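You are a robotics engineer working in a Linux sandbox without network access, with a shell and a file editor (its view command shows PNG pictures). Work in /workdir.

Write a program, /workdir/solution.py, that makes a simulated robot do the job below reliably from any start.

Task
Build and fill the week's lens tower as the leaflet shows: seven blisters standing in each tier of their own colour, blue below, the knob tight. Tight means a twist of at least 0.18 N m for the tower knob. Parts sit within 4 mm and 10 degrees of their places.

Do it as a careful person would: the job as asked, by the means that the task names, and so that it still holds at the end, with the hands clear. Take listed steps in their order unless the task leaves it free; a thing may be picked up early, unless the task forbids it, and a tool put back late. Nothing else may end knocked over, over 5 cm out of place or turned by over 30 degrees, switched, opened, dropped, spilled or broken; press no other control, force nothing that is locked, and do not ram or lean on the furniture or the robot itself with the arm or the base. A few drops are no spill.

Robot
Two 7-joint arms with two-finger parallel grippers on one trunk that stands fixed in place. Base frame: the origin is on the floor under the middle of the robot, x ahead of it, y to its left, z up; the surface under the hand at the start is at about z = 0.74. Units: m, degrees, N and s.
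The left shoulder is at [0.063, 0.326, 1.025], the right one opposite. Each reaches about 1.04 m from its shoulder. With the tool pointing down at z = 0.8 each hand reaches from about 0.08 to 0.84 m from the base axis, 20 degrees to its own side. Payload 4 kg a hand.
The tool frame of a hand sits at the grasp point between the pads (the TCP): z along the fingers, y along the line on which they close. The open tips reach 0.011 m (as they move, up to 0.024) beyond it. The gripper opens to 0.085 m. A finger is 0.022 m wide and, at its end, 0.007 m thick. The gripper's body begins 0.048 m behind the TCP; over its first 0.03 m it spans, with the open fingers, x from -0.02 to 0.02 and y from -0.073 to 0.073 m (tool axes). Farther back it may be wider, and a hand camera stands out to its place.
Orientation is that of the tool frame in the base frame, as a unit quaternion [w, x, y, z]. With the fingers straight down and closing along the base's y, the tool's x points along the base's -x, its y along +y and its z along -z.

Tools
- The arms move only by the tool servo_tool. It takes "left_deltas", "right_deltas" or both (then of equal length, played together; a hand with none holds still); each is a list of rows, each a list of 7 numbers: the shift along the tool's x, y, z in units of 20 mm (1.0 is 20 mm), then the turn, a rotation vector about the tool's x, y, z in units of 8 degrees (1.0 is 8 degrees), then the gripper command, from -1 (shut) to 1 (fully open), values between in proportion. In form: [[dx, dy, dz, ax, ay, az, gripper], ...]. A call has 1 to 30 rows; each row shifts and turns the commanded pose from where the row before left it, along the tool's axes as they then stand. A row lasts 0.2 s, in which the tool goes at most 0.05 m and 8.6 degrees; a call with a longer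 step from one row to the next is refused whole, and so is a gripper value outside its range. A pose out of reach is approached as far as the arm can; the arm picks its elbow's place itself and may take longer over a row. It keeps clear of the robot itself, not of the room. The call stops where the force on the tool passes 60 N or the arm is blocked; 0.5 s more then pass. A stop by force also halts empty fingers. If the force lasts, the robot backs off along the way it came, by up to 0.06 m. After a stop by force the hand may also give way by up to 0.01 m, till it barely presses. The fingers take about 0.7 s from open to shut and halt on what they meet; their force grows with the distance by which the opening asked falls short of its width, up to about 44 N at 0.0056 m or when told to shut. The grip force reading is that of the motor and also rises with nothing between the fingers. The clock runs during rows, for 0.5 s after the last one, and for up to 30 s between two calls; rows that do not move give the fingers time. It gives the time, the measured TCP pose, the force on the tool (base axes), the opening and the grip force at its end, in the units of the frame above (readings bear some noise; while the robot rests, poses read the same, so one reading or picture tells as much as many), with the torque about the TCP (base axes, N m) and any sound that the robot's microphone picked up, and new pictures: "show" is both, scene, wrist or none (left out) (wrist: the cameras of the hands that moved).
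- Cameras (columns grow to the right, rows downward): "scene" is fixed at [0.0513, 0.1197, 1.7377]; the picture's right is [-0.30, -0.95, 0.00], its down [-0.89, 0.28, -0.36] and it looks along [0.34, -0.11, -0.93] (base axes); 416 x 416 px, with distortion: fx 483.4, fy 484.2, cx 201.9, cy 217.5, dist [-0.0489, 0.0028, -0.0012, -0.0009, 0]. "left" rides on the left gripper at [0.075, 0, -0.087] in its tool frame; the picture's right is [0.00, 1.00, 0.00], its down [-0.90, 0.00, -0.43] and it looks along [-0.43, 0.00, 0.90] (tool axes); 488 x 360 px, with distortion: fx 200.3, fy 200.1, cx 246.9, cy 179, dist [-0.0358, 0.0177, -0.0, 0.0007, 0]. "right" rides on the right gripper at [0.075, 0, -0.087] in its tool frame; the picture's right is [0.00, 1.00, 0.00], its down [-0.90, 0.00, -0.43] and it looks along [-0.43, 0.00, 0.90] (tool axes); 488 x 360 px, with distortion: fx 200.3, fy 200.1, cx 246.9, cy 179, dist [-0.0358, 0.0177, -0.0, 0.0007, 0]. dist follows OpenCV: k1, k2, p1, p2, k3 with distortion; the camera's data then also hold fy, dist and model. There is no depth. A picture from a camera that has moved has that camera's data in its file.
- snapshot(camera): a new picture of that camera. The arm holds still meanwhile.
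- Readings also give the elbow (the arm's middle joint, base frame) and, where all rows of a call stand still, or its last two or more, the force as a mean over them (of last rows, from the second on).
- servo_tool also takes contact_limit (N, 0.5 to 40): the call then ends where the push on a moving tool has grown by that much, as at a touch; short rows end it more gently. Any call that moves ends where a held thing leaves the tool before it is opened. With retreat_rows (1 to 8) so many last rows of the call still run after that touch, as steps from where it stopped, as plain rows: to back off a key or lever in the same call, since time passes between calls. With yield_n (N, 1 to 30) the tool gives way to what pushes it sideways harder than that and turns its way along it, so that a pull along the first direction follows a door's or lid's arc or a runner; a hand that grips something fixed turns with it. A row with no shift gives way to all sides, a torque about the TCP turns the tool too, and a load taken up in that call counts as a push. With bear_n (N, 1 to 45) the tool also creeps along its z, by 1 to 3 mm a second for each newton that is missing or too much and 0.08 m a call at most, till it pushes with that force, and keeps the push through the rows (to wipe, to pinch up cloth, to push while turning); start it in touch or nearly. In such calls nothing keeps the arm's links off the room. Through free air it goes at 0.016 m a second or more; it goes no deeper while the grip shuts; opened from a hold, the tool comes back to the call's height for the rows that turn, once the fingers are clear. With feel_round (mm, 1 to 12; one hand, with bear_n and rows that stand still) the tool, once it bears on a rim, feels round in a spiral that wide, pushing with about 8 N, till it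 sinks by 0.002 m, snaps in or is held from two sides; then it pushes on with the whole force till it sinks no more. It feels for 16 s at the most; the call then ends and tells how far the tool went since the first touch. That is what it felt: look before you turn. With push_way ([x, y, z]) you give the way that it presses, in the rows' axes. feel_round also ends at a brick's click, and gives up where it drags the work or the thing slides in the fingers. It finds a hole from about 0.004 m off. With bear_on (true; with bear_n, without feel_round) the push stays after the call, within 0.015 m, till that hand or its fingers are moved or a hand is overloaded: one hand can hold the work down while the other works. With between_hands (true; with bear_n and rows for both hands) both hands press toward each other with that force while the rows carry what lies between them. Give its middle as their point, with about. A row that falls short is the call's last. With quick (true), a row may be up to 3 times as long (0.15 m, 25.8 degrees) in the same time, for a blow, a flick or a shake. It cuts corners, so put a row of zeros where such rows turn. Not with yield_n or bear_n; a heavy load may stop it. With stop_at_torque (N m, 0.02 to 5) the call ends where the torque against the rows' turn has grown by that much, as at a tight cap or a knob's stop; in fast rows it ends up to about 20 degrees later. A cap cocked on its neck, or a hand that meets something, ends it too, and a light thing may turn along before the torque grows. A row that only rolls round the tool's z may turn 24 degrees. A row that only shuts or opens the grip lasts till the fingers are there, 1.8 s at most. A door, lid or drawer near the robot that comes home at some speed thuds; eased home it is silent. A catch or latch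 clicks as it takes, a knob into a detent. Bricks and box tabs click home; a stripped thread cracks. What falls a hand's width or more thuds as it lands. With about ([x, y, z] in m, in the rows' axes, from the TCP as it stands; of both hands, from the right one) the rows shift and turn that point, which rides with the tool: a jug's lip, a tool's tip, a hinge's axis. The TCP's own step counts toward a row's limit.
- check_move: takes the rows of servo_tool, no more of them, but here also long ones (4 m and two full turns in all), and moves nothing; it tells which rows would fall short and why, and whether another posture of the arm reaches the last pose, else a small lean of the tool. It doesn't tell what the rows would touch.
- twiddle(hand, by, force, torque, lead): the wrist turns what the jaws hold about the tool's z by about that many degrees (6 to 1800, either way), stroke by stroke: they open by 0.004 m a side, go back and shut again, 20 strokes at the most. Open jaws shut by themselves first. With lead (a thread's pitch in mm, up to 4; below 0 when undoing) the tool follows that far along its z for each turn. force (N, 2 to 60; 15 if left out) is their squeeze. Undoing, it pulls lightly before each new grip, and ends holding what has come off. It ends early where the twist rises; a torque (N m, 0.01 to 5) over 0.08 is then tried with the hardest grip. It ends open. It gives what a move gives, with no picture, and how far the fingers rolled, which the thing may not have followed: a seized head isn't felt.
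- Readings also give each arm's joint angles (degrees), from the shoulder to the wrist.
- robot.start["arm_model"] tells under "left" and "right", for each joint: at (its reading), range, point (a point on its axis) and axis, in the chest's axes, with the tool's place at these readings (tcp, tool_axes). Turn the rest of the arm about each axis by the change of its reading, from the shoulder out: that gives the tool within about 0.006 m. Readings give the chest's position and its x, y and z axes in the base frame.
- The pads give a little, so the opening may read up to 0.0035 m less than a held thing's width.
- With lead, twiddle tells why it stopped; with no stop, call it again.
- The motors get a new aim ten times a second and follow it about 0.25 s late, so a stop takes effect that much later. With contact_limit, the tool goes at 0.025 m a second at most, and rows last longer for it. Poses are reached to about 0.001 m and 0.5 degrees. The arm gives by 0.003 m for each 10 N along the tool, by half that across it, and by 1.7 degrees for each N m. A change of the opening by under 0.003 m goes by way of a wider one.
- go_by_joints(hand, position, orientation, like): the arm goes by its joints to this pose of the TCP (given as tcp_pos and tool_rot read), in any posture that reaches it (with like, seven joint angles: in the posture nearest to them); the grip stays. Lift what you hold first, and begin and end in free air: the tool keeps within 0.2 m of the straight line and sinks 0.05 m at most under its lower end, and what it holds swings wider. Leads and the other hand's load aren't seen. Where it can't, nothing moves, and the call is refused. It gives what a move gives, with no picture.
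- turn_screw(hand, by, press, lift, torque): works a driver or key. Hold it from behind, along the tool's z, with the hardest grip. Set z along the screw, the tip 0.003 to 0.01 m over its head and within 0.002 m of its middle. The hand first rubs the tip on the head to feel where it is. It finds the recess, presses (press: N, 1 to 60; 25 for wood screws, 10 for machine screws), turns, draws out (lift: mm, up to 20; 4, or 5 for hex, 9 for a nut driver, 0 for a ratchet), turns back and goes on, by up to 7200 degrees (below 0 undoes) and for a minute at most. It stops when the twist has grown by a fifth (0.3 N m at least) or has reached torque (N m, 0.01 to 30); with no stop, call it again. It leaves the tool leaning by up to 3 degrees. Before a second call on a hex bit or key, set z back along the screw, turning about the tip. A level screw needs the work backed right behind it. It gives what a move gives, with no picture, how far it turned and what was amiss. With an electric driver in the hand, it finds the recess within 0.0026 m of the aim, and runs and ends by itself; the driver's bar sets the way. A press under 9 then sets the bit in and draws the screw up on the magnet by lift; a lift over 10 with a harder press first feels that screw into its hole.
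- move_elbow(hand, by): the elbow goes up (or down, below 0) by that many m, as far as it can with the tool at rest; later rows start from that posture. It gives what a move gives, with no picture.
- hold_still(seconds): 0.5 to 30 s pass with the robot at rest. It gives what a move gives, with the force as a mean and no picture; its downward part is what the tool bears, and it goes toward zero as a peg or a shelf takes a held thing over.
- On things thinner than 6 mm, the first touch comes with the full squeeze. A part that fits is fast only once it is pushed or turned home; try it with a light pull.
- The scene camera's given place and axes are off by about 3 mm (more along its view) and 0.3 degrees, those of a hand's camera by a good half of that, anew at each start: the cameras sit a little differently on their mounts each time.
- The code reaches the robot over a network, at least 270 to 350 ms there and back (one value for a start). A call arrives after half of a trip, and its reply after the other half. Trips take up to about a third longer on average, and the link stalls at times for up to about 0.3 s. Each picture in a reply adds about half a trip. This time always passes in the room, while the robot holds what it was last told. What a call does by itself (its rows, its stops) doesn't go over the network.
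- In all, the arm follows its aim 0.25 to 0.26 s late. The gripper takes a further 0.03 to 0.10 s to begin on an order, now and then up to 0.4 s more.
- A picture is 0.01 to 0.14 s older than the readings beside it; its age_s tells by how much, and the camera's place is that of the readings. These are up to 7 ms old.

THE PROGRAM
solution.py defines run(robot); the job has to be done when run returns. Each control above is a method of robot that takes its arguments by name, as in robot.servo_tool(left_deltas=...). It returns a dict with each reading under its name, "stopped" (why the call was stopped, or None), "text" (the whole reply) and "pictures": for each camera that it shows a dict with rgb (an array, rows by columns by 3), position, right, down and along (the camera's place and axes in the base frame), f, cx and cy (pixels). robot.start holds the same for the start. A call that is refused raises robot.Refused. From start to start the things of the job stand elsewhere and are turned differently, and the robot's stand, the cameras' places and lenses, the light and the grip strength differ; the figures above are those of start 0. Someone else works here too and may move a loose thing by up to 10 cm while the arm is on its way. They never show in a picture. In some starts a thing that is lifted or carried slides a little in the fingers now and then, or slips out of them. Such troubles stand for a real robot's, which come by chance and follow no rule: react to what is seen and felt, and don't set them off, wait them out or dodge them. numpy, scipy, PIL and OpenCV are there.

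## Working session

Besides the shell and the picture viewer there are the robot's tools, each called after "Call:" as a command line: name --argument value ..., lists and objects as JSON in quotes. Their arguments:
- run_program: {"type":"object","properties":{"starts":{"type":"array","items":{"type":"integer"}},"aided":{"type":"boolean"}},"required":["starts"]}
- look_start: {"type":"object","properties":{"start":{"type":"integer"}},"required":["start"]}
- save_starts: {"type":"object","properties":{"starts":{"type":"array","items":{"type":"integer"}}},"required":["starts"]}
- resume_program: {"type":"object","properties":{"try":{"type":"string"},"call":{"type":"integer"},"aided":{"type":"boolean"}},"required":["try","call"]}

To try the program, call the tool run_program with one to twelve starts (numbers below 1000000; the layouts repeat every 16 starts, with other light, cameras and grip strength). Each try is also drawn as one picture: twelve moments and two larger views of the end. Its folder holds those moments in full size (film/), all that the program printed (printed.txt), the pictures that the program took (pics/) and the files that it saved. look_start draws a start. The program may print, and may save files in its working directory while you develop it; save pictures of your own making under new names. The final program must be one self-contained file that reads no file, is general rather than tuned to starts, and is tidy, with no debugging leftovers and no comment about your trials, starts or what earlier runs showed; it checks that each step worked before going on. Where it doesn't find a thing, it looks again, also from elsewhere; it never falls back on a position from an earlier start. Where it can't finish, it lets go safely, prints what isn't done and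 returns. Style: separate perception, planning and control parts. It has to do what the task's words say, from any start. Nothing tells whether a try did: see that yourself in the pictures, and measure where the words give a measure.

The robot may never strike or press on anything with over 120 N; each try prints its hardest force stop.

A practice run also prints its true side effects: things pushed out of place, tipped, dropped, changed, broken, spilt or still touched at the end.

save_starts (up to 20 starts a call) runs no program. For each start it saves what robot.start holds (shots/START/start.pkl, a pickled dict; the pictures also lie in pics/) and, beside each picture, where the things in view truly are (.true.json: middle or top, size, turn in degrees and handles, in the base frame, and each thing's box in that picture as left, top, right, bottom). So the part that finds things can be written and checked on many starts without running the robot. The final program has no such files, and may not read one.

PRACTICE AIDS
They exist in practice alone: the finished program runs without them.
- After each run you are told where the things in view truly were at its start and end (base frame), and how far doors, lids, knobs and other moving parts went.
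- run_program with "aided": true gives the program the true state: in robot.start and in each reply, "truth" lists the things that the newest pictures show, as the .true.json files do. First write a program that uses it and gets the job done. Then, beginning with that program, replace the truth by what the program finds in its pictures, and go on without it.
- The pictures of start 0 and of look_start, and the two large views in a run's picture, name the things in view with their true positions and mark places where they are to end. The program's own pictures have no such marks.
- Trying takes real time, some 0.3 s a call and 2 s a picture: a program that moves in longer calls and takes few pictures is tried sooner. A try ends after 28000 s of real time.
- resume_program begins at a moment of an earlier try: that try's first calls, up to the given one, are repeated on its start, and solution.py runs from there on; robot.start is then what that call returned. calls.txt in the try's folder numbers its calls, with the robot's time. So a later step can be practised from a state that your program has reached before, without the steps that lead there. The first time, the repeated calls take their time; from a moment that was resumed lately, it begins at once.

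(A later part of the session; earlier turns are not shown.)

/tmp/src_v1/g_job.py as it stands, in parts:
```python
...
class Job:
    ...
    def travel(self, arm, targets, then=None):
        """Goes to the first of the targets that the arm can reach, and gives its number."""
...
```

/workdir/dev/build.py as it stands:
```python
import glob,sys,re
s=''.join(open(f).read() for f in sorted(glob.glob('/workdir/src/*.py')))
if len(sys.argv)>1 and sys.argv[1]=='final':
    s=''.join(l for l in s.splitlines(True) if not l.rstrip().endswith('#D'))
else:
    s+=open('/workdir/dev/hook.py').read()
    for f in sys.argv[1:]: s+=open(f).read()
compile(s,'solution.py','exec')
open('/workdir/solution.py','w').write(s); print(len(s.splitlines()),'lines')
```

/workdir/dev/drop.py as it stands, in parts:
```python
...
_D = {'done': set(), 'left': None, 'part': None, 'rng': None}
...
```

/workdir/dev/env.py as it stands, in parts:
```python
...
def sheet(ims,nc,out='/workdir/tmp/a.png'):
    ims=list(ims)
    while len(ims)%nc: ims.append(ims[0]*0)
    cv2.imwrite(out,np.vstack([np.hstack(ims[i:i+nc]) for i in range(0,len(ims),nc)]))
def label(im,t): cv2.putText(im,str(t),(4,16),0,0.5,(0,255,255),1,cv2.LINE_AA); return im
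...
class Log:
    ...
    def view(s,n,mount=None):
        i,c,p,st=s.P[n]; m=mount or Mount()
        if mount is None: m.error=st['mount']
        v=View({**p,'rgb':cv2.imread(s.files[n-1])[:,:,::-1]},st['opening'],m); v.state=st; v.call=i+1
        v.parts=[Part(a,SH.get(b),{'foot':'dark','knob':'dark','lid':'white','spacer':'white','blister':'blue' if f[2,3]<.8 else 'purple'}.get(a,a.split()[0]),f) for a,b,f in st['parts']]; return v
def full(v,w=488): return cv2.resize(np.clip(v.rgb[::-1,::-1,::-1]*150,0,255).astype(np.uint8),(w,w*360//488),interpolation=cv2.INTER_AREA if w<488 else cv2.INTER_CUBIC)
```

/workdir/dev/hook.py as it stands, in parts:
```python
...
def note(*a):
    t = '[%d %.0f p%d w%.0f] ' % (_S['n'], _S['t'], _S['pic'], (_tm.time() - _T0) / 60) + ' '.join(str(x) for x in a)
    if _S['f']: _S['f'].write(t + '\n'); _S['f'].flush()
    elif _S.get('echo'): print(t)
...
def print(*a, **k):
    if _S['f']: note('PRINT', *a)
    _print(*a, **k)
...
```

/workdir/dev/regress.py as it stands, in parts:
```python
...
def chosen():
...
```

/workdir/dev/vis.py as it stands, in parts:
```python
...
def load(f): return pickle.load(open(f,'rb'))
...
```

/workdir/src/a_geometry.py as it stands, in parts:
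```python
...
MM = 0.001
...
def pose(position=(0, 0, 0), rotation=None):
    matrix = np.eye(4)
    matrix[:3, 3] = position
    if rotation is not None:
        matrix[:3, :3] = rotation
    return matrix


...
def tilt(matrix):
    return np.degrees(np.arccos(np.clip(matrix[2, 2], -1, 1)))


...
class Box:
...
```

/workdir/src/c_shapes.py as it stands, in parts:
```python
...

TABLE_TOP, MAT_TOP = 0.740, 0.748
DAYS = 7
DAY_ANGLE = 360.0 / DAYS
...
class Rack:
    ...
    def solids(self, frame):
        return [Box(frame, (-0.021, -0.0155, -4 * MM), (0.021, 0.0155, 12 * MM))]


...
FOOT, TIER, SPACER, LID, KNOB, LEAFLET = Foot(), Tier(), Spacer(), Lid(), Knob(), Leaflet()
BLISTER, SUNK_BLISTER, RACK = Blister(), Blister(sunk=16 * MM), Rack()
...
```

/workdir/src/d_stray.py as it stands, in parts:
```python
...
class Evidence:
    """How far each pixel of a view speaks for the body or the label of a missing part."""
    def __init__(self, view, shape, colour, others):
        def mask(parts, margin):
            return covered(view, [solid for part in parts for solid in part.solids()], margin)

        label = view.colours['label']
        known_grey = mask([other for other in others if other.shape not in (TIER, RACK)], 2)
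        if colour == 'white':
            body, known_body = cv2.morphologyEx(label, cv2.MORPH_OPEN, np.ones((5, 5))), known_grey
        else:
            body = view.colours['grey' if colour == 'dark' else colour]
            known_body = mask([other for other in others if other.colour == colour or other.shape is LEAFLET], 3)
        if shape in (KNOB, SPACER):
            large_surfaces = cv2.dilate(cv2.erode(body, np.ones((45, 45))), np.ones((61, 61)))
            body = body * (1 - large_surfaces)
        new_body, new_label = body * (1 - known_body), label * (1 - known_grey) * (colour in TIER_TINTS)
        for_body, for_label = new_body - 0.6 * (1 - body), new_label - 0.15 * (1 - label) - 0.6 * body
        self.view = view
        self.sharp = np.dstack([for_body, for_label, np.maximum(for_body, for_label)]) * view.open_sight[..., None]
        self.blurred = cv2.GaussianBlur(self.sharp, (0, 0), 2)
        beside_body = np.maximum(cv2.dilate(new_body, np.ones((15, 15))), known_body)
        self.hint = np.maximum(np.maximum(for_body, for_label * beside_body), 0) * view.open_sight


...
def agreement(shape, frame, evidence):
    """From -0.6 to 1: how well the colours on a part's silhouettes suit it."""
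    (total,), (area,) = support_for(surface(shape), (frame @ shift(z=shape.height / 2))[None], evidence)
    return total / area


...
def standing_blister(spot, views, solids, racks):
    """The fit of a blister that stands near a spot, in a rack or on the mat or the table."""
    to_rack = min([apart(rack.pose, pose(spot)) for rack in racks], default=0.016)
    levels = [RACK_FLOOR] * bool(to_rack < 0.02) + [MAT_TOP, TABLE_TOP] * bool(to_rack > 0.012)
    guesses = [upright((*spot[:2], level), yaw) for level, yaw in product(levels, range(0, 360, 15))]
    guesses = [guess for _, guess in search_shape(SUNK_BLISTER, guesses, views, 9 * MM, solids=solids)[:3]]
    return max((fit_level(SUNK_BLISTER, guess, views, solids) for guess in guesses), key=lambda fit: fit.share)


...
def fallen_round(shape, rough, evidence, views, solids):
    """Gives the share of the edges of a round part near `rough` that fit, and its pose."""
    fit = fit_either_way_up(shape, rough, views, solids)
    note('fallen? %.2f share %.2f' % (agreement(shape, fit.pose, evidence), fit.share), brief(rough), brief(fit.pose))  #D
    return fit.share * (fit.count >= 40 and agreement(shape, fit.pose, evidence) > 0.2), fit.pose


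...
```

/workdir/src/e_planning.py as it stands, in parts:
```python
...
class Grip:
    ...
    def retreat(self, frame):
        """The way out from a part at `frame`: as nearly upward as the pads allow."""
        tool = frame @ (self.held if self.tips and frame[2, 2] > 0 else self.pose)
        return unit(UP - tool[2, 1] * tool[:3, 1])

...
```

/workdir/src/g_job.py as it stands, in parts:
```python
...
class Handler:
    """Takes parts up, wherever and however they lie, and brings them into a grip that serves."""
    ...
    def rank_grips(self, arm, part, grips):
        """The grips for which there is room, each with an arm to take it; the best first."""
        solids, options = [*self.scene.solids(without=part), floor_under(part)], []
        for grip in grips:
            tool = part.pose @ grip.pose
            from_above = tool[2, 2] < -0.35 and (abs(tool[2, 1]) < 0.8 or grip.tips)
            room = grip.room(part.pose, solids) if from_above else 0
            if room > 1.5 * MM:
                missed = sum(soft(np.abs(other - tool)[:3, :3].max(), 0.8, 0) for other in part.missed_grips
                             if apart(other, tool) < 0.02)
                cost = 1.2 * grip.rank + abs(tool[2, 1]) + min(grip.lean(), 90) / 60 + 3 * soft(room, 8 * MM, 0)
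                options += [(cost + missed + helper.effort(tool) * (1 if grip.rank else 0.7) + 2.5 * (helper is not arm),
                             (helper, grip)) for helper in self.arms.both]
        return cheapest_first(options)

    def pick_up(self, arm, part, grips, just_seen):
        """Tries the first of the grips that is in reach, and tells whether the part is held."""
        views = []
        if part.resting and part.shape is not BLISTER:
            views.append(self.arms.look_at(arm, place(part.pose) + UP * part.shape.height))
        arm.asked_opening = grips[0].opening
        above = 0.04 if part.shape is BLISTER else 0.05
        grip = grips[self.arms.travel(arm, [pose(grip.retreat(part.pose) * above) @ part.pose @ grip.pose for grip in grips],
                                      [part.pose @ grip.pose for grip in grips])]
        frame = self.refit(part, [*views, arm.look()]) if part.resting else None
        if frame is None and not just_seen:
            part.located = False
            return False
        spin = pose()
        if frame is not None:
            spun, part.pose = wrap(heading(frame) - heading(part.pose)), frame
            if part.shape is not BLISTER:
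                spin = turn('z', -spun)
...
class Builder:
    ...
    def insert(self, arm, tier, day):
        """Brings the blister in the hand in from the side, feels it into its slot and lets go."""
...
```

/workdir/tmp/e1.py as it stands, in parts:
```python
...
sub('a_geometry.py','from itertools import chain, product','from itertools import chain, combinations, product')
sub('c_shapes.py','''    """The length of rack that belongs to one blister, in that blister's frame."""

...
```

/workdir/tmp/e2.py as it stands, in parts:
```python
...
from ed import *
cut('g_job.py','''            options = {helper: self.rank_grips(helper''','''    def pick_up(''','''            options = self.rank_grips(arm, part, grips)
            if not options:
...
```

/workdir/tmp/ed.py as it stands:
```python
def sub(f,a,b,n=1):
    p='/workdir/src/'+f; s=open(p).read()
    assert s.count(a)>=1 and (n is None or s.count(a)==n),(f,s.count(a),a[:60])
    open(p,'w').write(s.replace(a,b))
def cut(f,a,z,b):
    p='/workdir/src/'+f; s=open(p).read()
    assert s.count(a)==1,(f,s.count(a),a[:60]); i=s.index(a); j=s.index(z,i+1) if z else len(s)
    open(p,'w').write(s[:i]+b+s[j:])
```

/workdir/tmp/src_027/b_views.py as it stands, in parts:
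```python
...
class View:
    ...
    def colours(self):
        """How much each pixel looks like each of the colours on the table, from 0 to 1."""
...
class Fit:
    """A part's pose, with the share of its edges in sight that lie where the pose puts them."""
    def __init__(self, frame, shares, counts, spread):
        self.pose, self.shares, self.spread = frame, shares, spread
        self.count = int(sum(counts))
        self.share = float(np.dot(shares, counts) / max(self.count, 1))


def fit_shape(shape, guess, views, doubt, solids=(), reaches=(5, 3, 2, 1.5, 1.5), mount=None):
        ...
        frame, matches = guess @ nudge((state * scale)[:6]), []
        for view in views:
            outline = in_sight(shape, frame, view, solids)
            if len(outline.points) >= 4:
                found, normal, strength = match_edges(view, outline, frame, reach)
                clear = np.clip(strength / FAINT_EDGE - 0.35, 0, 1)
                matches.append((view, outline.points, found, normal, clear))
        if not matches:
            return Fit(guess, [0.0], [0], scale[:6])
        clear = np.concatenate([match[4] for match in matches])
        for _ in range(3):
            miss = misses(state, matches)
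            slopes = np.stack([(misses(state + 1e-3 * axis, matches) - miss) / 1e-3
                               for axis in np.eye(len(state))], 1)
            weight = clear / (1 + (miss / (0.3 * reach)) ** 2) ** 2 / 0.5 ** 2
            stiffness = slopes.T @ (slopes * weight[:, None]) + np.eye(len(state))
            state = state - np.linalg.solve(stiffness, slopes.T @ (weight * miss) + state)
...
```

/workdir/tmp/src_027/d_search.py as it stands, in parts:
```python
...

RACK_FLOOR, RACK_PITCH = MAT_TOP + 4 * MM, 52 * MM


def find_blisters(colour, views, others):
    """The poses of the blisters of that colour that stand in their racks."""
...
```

```bash
cd /workdir; grep -n "spread" src/*.py | cut -c1-120; grep -n "'white'\]\|'dark'\]\|colours\[" src/*.py | cut -c1-130; for i in $(seq 56); do pgrep -f regress.py >/dev/null || break; sleep 10; done; cut -c1-200 tmp/reg.txt
```

```text
src/a_geometry.py:102:    """Level directions, evenly spread."""
src/b_views.py:221:    def __init__(self, frame, shares, counts, spread):
src/b_views.py:222:        self.pose, self.shares, self.spread = frame, shares, spread
src/b_views.py:272:    spread = (np.sqrt(np.diag(np.linalg.inv(stiffness))) * scale)[:6]
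src/b_views.py:273:    return Fit(guess @ nudge((state * scale)[:6]), shares, counts, spread)
src/b_views.py:22:    warm = colours[(colours[:, 0] > 1.25 * colours[:, 2]) & (colours[:, 1] > colours[:, 2]) & (colours[:, 0] > 5
src/d_search.py:26:        shade = self.view.at(self.pixels, self.view.colours[colour]) * self.seen
src/d_stray.py:30:        label = view.colours['label']
src/d_stray.py:35:            body = view.colours['grey' if colour == 'dark' else colour]
625 MISS 024_start5 blue blister p37 [563.   8. 798.] [(([549.,  -6., 796.]), '-164.0', '74')]  0s
626 MISS 024_start5 blue blister p39 [563.   8. 798.] [(([549.,  -6., 796.]), '-164.0', '74')]  0s
645 OFF 024_start5 blue blister p100 [330. 380. 763.] [(([426., 219., 775.]), '0.0', '0')] err 9.5 dtilt 116 (410.9 232.5 794.4 y-44.3 t116.1) False 8s
692 FALSE 025_start0 knob p17 [ 540. -245.  763.] [] err 999.0 dtilt 0 (537.1 -251.9 763.4 y-119.7 t89.7) False 15s
693 FALSE 025_start0 knob p21 [ 495. -245.  763.] [] err 999.0 dtilt 0 (495.5 -244.2 767.1 y-180.0 t180.0) False 3s
694 FALSE 025_start0 knob p26 [ 450. -245.  763.] [] err 999.0 dtilt 0 (449.7 -241.0 762.7 y-147.0 t86.7) False 13s
695 FALSE 025_start0 knob p30 [ 540. -245.  763.] [] err 999.0 dtilt 0 (539.4 -243.9 767.2 y-180.0 t180.0) False 3s
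789 MISS 027_start112 spacer p87 [ 314. -308.  763.] [(([ 257., -307.,  753.]), '-130.0', '0')]  10s
825 OFF 027_start116 blue blister p54 [384. 226. 763.] [(([367., 241., 787.]), '7.0', '0')] err 1.6 dtilt 17 (368.6 234.0 766.6 y17.6 t17.3) False 14s
854 FALSE 027_start118 purple blister p104 [ 347. -115.  763.] [] err 999.0 dtilt 0 (350.3 -114.2 748.0 y116.7 t0.0) True 7s
856 FALSE 027_start118 purple blister p113 [ 296. -194.  763.] [] err 999.0 dtilt 0 (345.1 -116.0 748.8 y115.1 t6.8) False 5s
```

```bash
cd /workdir; for i in $(seq 50); do pgrep -f regress.py >/dev/null || break; sleep 10; done; tail -n +12 tmp/reg.txt | cut -c1-200; python dev/regress.py 789 645 825 | cut -c1-180; python - <<'E'
import pickle
C=pickle.load(open('/workdir/tmp/cases.pkl','rb'))
for i in (789,645,825): print(C[i]['res'])
E
```

```text
Counter({'ok': 161, 'ok?': 57, 'ok-none': 23, 'FALSE': 6, 'MISS': 3, 'OFF': 2})
789 MISS 027_start112 spacer p87 [ 314. -308.  763.] [(([ 257., -307.,  753.]), '-130.0', '0')]  12s
       recognise Spacer 1 score 0.60 share 0.97 (256.9 -307.0 740.0 y0.0 t0.0)
       either way [('0.79', 220, '(256.5 -306.6 739.8 y-0.0 t1.7)'), ('0.66', 142, '(256.9 -307.2 766.5 y-180.0 t178.1)')]
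       fallen? 0.13 share 0.79 (256.9 -307.0 740.0 y0.0 t0.0) (256.5 -306.6 739.8 y-0.0 t1.7)
       either way [('0.79', 220, '(256.1 -306.7 739.9 y-120.2 t2.3)'), ('0.64', 138, '(257.4 -307.0 766.3 y59.6 t174.8)')]
       fallen? 0.13 share 0.79 (253.5 -307.8 743.2 y-120.7 t12.7) (256.1 -306.7 739.9 y-120.2 t2.3)
       either way [('0.64', 136, '(257.5 -307.0 766.4 y75.0 t174.2)'), ('0.78', 220, '(255.5 -306.9 739.9 y-104.8 t3.4)')]
       fallen? 0.12 share 0.78 (258.7 -305.5 769.3 y74.4 t164.3) (255.5 -306.9 739.9 y-104.8 t3.4)
       either way [('0.62', 140, '(257.4 -307.0 766.3 y-178.4 t175.3)'), ('0.78', 220, '(255.9 -306.8 739.9 y1.7 t2.5)')]
       fallen? 0.13 share 0.78 (258.3 -305.2 768.8 y-177.6 t168.9) (255.9 -306.8 739.9 y1.7 t2.5)
645 OFF 024_start5 blue blister p100 [330. 380. 763.] [(([426., 219., 775.]), '0.0', '0')] err 9.5 dtilt 116 (410.9 232.5 794.4 y-44.3 t116.1) False 5s
       standing? 0.66 -0.28 85 (428.0 259.4 748.0 y-179.4 t0.0)
       fallen? 0.50 share 0.34 (410.9 232.5 794.4 y-44.3 t116.1) (408.3 233.2 794.5 y-35.3 t113.8)
825 OFF 027_start116 blue blister p54 [384. 226. 763.] [(([367., 241., 787.]), '7.0', '0')] err 1.6 dtilt 17 (368.6 234.0 766.6 y17.6 t17.3) False 17s
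       standing? 0.49 0.07 158 (367.9 241.1 748.0 y13.9 t0.0)
       fallen? 0.40 share 0.33 (369.4 234.0 766.7 y17.5 t17.4) (369.8 235.5 768.9 y18.4 t16.8)
       standing? 0.38 -0.12 139 (357.9 245.9 748.0 y-47.2 t0.0)
       fallen? 0.29 share 0.28 (379.1 242.3 794.6 y6.8 t133.9) (380.9 243.1 795.4 y10.0 t134.1)
       standing? 0.27 -0.46 157 (383.8 234.0 748.0 y-82.9 t0.0)
       fallen? 0.40 share 0.37 (368.6 234.0 766.6 y17.6 t17.3) (369.6 236.2 769.2 y19.9 t15.6)
Counter({'OFF': 2, 'MISS': 1})
('(257.0 -307.1 740.0 y-0.0 t0.0)', True)
('(410.9 232.5 794.4 y-44.3 t116.1)', False)
('(369.1 234.0 766.7 y17.9 t17.3)', False)
```

```bash
cd /workdir; cat > tmp/e3.py <<'E'
import sys; sys.path.insert(0,'/workdir/tmp')
from ed import *
sub('d_stray.py','''            body = body * (1 - large_surfaces)
''','''            known_body = np.maximum(known_body, large_surfaces)
''')
sub('d_stray.py','''    """The fit of a blister that stands near a spot, in a rack or on the mat or the table."""''','''    """The fit of a blister that stands near a spot: in or on a rack, or on the mat or the table."""''')
sub('d_stray.py','levels = [RACK_FLOOR] * bool','levels = [RACK_FLOOR, RACK_TOP] * bool')
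sub('d_search.py','''RACK_FLOOR, RACK_PITCH = MAT_TOP + 4 * MM, 52 * MM


''','')
sub('c_shapes.py','''TABLE_TOP, MAT_TOP = 0.740, 0.748
''','''TABLE_TOP, MAT_TOP, RACK_FLOOR, RACK_TOP = 0.740, 0.748, 0.752, 0.764
RACK_PITCH = 52 * MM
''')
sub('c_shapes.py','Box(frame, (-0.021, -0.0155, -4 * MM), (0.021, 0.0155, 12 * MM))','Box(frame, (-0.021, -0.0155, MAT_TOP - RACK_FLOOR), (0.021, 0.0155, RACK_TOP - RACK_FLOOR))')
sub('b_views.py','''counts, spread):
        self.pose, self.shares, self.spread = frame, shares, spread''','''counts):
        self.pose, self.shares = frame, shares''')
sub('b_views.py','''    spread = (np.sqrt(np.diag(np.linalg.inv(stiffness))) * scale)[:6]
''','')
sub('b_views.py','shares, counts, spread)','shares, counts)')
sub('b_views.py','Fit(guess, [0.0], [0], scale[:6])','Fit(guess, [0.0], [0])')
sub('g_job.py','''                options += [(cost + missed + helper.effort(tool) * (1 if grip.rank else 0.7) + 2.5 * (helper is not arm),
                             (helper, grip)) for helper in self.arms.both]
''','''                for helper in self.arms.both:
                    effort = helper.effort(tool) * (1 if grip.rank else 0.7) + 2.5 * (helper is not arm)
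                    options.append((cost + missed + effort, (helper, grip)))
''')
sub('g_job.py','''        grip = grips[self.arms.travel(arm, [pose(grip.retreat(part.pose) * above) @ part.pose @ grip.pose for grip in grips],
                                      [part.pose @ grip.pose for grip in grips])]
''','''        waits = [pose(grip.retreat(part.pose) * above) @ part.pose @ grip.pose for grip in grips]
        grip = grips[self.arms.travel(arm, waits, [part.pose @ grip.pose for grip in grips])]
''')
E
python tmp/e3.py; timeout 570 python -u dev/regress.py spacer knob | cut -c1-200
```

```text
Counter()
```

```bash
cd /workdir; (timeout 280 python -u dev/regress.py spacer; timeout 280 python -u dev/regress.py knob) | cut -c1-200;  python dev/regress.py 825 | cut -c1-180 | head -3
```

```text
789 MISS 027_start112 spacer p87 [ 314. -308.  763.] [(([ 257., -307.,  753.]), '-130.0', '0')]  16s
Counter({'ok': 16, 'ok-none': 14, 'MISS': 1})
692 FALSE 025_start0 knob p17 [ 540. -245.  763.] [] err 999.0 dtilt 0 (537.1 -251.9 763.4 y-119.7 t89.7) False 10s
693 FALSE 025_start0 knob p21 [ 495. -245.  763.] [] err 999.0 dtilt 0 (495.5 -244.2 767.1 y-180.0 t180.0) False 2s
694 FALSE 025_start0 knob p26 [ 450. -245.  763.] [] err 999.0 dtilt 0 (449.7 -241.0 762.7 y-147.0 t86.7) False 13s
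695 FALSE 025_start0 knob p30 [ 540. -245.  763.] [] err 999.0 dtilt 0 (539.4 -243.9 767.2 y-180.0 t180.0) False 3s
Counter({'ok?': 7, 'FALSE': 4, 'ok-none': 1})
825 OFF 027_start116 blue blister p54 [384. 226. 763.] [(([367., 241., 787.]), '7.0', '0')] err 1.6 dtilt 17 (368.6 234.0 766.6 y17.6 t17.3) False 16s
       standing? 0.49 0.07 158 (367.9 241.1 748.0 y13.9 t0.0)
       fallen? 0.40 share 0.33 (369.4 234.0 766.7 y17.5 t17.4) (369.8 235.5 768.9 y18.4 t16.8)
```

```bash
cd /workdir; cat > tmp/t4.py <<'E'
import sys; sys.path.insert(0,'/workdir/dev')
from env import *
L=Log('027_start112'); ims=[]
for n in (85,86,87):
    v=L.view(n); e=Evidence(v,SPACER,'white',v.parts)
    ims+=[label(full(v),n),cv2.cvtColor((np.clip(e.sharp[...,0]*0.5+0.5,0,1)*255).astype(np.uint8)[::-1,::-1],cv2.COLOR_GRAY2BGR),cv2.cvtColor((np.clip(v.colours['label'],0,1)*255).astype(np.uint8)[::-1,::-1],cv2.COLOR_GRAY2BGR)]
sheet(ims,3)
E
python tmp/t4.py
```

```text
(no output)
```

View /workdir/tmp/a.png

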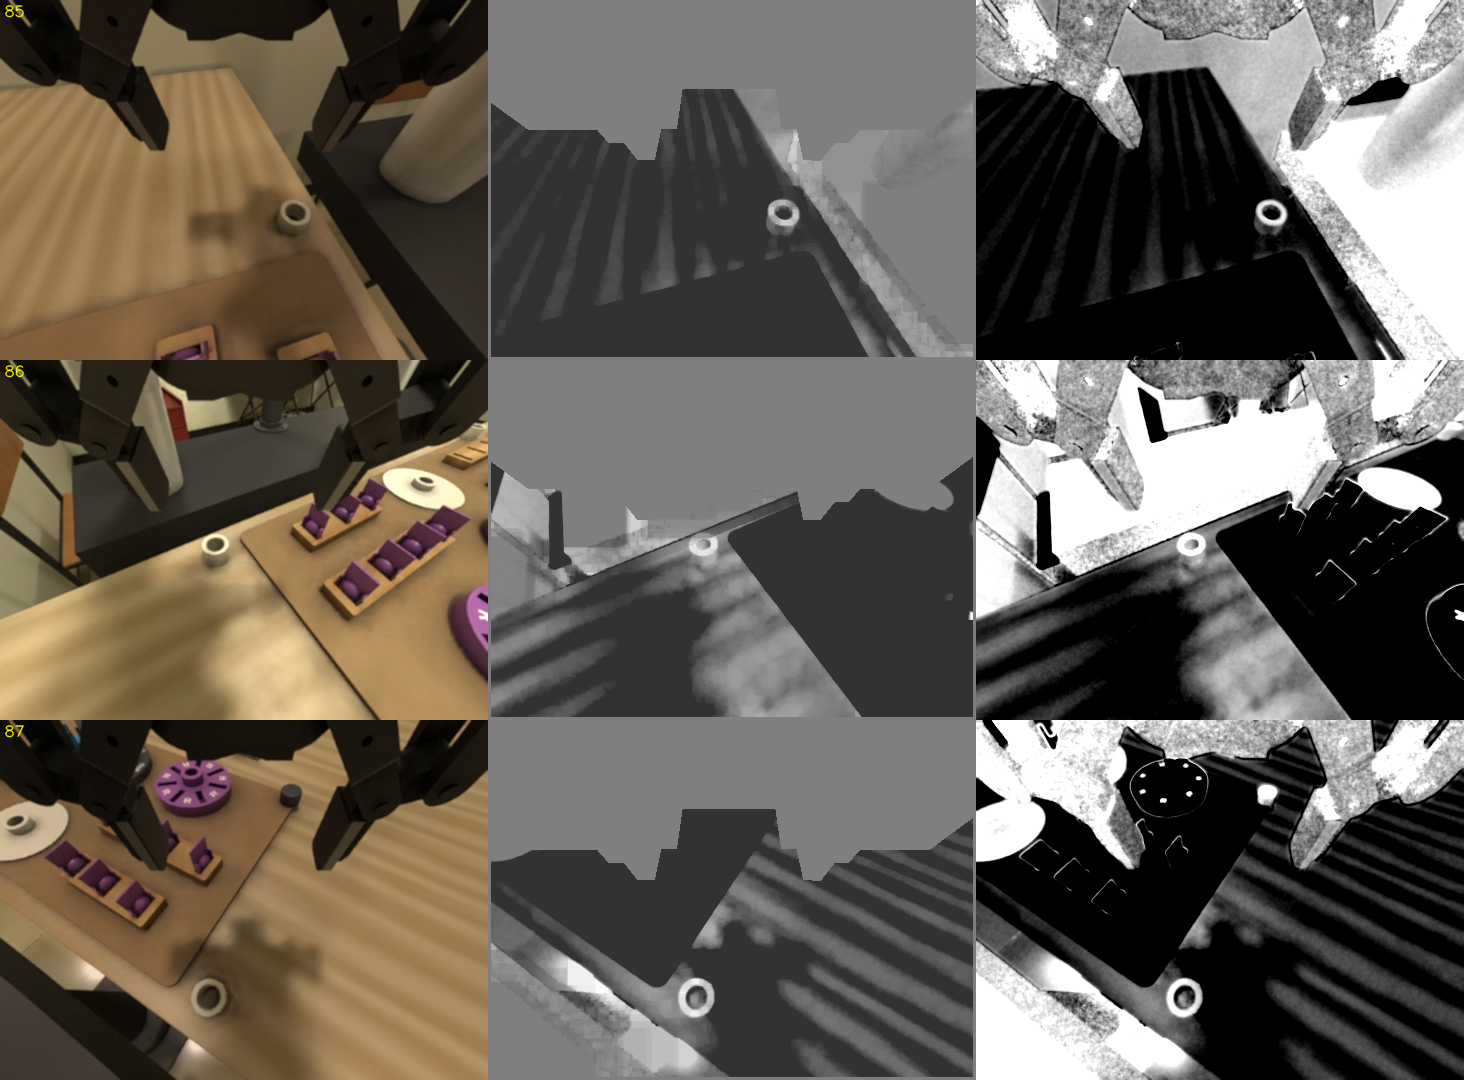

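```bash
cd /workdir; cat > tmp/t5.py <<'E'
import sys; sys.path.insert(0,'/workdir/dev')
from regress import *
if __name__=='__main__':
    a,b=chosen(); ids=[i for i in sorted(a+b) if 'spacer' in C[i]['name']]+list(range(868,879))
    ids=[i for i in ids if C[i]['n']>1]
    with Pool(2) as p:
        for i,st,t,N in p.imap(one,ids,2):
            print(i,st,[tuple(map(float,(x.split()[1],x.split()[3]))) for x in N if x.startswith('fallen?') and float(x.split()[3])>0.5],flush=True)
E
timeout 570 python tmp/t5.py
```

```text
661 ok [(0.81, 0.97)]
662 ok [(0.82, 0.96)]
665 ok-none []
666 ok-none []
667 ok-none []
668 ok-none []
669 ok-none []
670 ok-none []
671 ok-none []
672 ok-none []
673 ok-none []
674 ok-none []
741 ok [(0.7, 0.84)]
742 ok [(0.84, 0.95)]
743 ok [(0.48, 0.94)]
744 ok [(-0.16, 0.65), (0.72, 0.96)]
789 MISS [(0.19, 0.79), (0.19, 0.79), (0.18, 0.77), (0.19, 0.78)]
826 ok [(0.59, 0.95)]
829 ok [(0.73, 0.96)]
871 ok [(0.42, 0.88)]
875 ok-none []
879 ok [(-0.18, 0.69), (0.83, 0.96)]
893 ok [(-0.18, 0.77), (0.79, 0.86)]
900 ok-none []
925 ok-none []
950 ok [(0.73, 0.68), (0.73, 0.71), (0.73, 0.69)]
952 ok [(0.34, 0.94)]
958 ok [(0.86, 0.97)]
959 ok [(0.93, 0.92)]
975 ok-none []
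980 ok [(0.72, 0.72), (0.72, 0.71), (0.72, 0.72)]
868 ok? [(0.21, 0.61)]
869 ok? [(0.41, 0.59)]
870 ok? [(0.55, 0.7)]
871 ok [(0.42, 0.88)]
872 ok [(0.87, 0.95)]
873 ok [(0.93, 0.94)]
874 OFF [(0.37, 0.77)]
875 ok-none []
876 ok-none []
877 ok-none []
878 ok-none [(0.12, 0.61)]
```

```bash
cd /workdir; cat > tmp/e4.py <<'E'
import sys; sys.path.insert(0,'/workdir/tmp')
from ed import *
sub('d_stray.py','''    return fit.share * (fit.count >= 40 and agreement(shape, fit.pose, evidence) > 0.2), fit.pose
''','''    plausible = fit.count >= 40 and agreement(shape, fit.pose, evidence) > max(0.8 - fit.share, 0.05)
    return fit.share * plausible, fit.pose
''')
E
python tmp/e4.py; python dev/regress.py 874 868 789 | cut -c1-190; python dev/build.py dev/drop.py
```

```text
874 OFF 027_start119 spacer p95 [475. 155. 763.] [(([500., 311., 763.]), '81.0', '90')] err 3.8 dtilt 19 (490.7 317.6 755.8 y-11.1 t70.8) False 6s
       either way [('0.79', 86, '(513.0 307.4 764.7 y169.0 t109.3)'), ('0.77', 86, '(490.7 317.6 755.8 y-11.1 t70.8)')]
       fallen? 0.37 share 0.77 (512.6 307.4 765.8 y167.6 t110.4) (490.7 317.6 755.8 y-11.1 t70.8)
868 ok? 027_start118 purple blister p169 [ 347. -115.  763.] [] err 999.0 dtilt 0 (288.3 -194.6 760.9 y180.0 t36.7) False 10s
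       standing? 0.34 -0.37 172 (311.9 -184.3 752.0 y15.2 t0.0)
       fallen? 0.21 share 0.61 (291.1 -193.4 762.4 y177.2 t33.6) (288.3 -194.6 760.9 y180.0 t36.7)
789 ok 027_start112 spacer p87 [ 314. -308.  763.] [(([ 257., -307.,  753.]), '-130.0', '0')] err 0.1 dtilt 0 (257.0 -307.1 740.0 y-0.0 t0.0) True 3s
       recognise Spacer 1 score 0.60 share 0.97 (256.9 -307.0 740.0 y0.0 t0.0)
       either way [('0.79', 220, '(256.5 -306.6 739.8 y-0.0 t1.7)'), ('0.66', 142, '(256.9 -307.2 766.5 y-180.0 t178.1)')]
       fallen? 0.19 share 0.79 (256.9 -307.0 740.0 y0.0 t0.0) (256.5 -306.6 739.8 y-0.0 t1.7)
Counter({'OFF': 1, 'ok?': 1, 'ok': 1})
2453 lines
```

```bash
cd /workdir; cat > dev/odd.py <<'E'

# development: the first grip on a lying blister is one of the seldom used ones
_rank = Handler.rank_grips
def _odd_rank(self, arm, part, grips):
    options = _rank(self, arm, part, grips)
    if part.shape is BLISTER and tilt(part.pose) > 60 and not hasattr(part, 'odd'):
        part.odd = True
        rare = [o for o in options if o[1].rank > 2.1 and o[0].effort(part.pose @ o[1].pose) < 1.5][:24]
        if rare:
            pick = rare[int(_D['rng'].integers(len(rare)))]
            note('ODD', pick[1].rank, pick[1].width)
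            return [pick] + options
    return options
Handler.rank_grips = _odd_rank
E
python dev/build.py dev/drop.py dev/odd.py
```

```text
2467 lines
```

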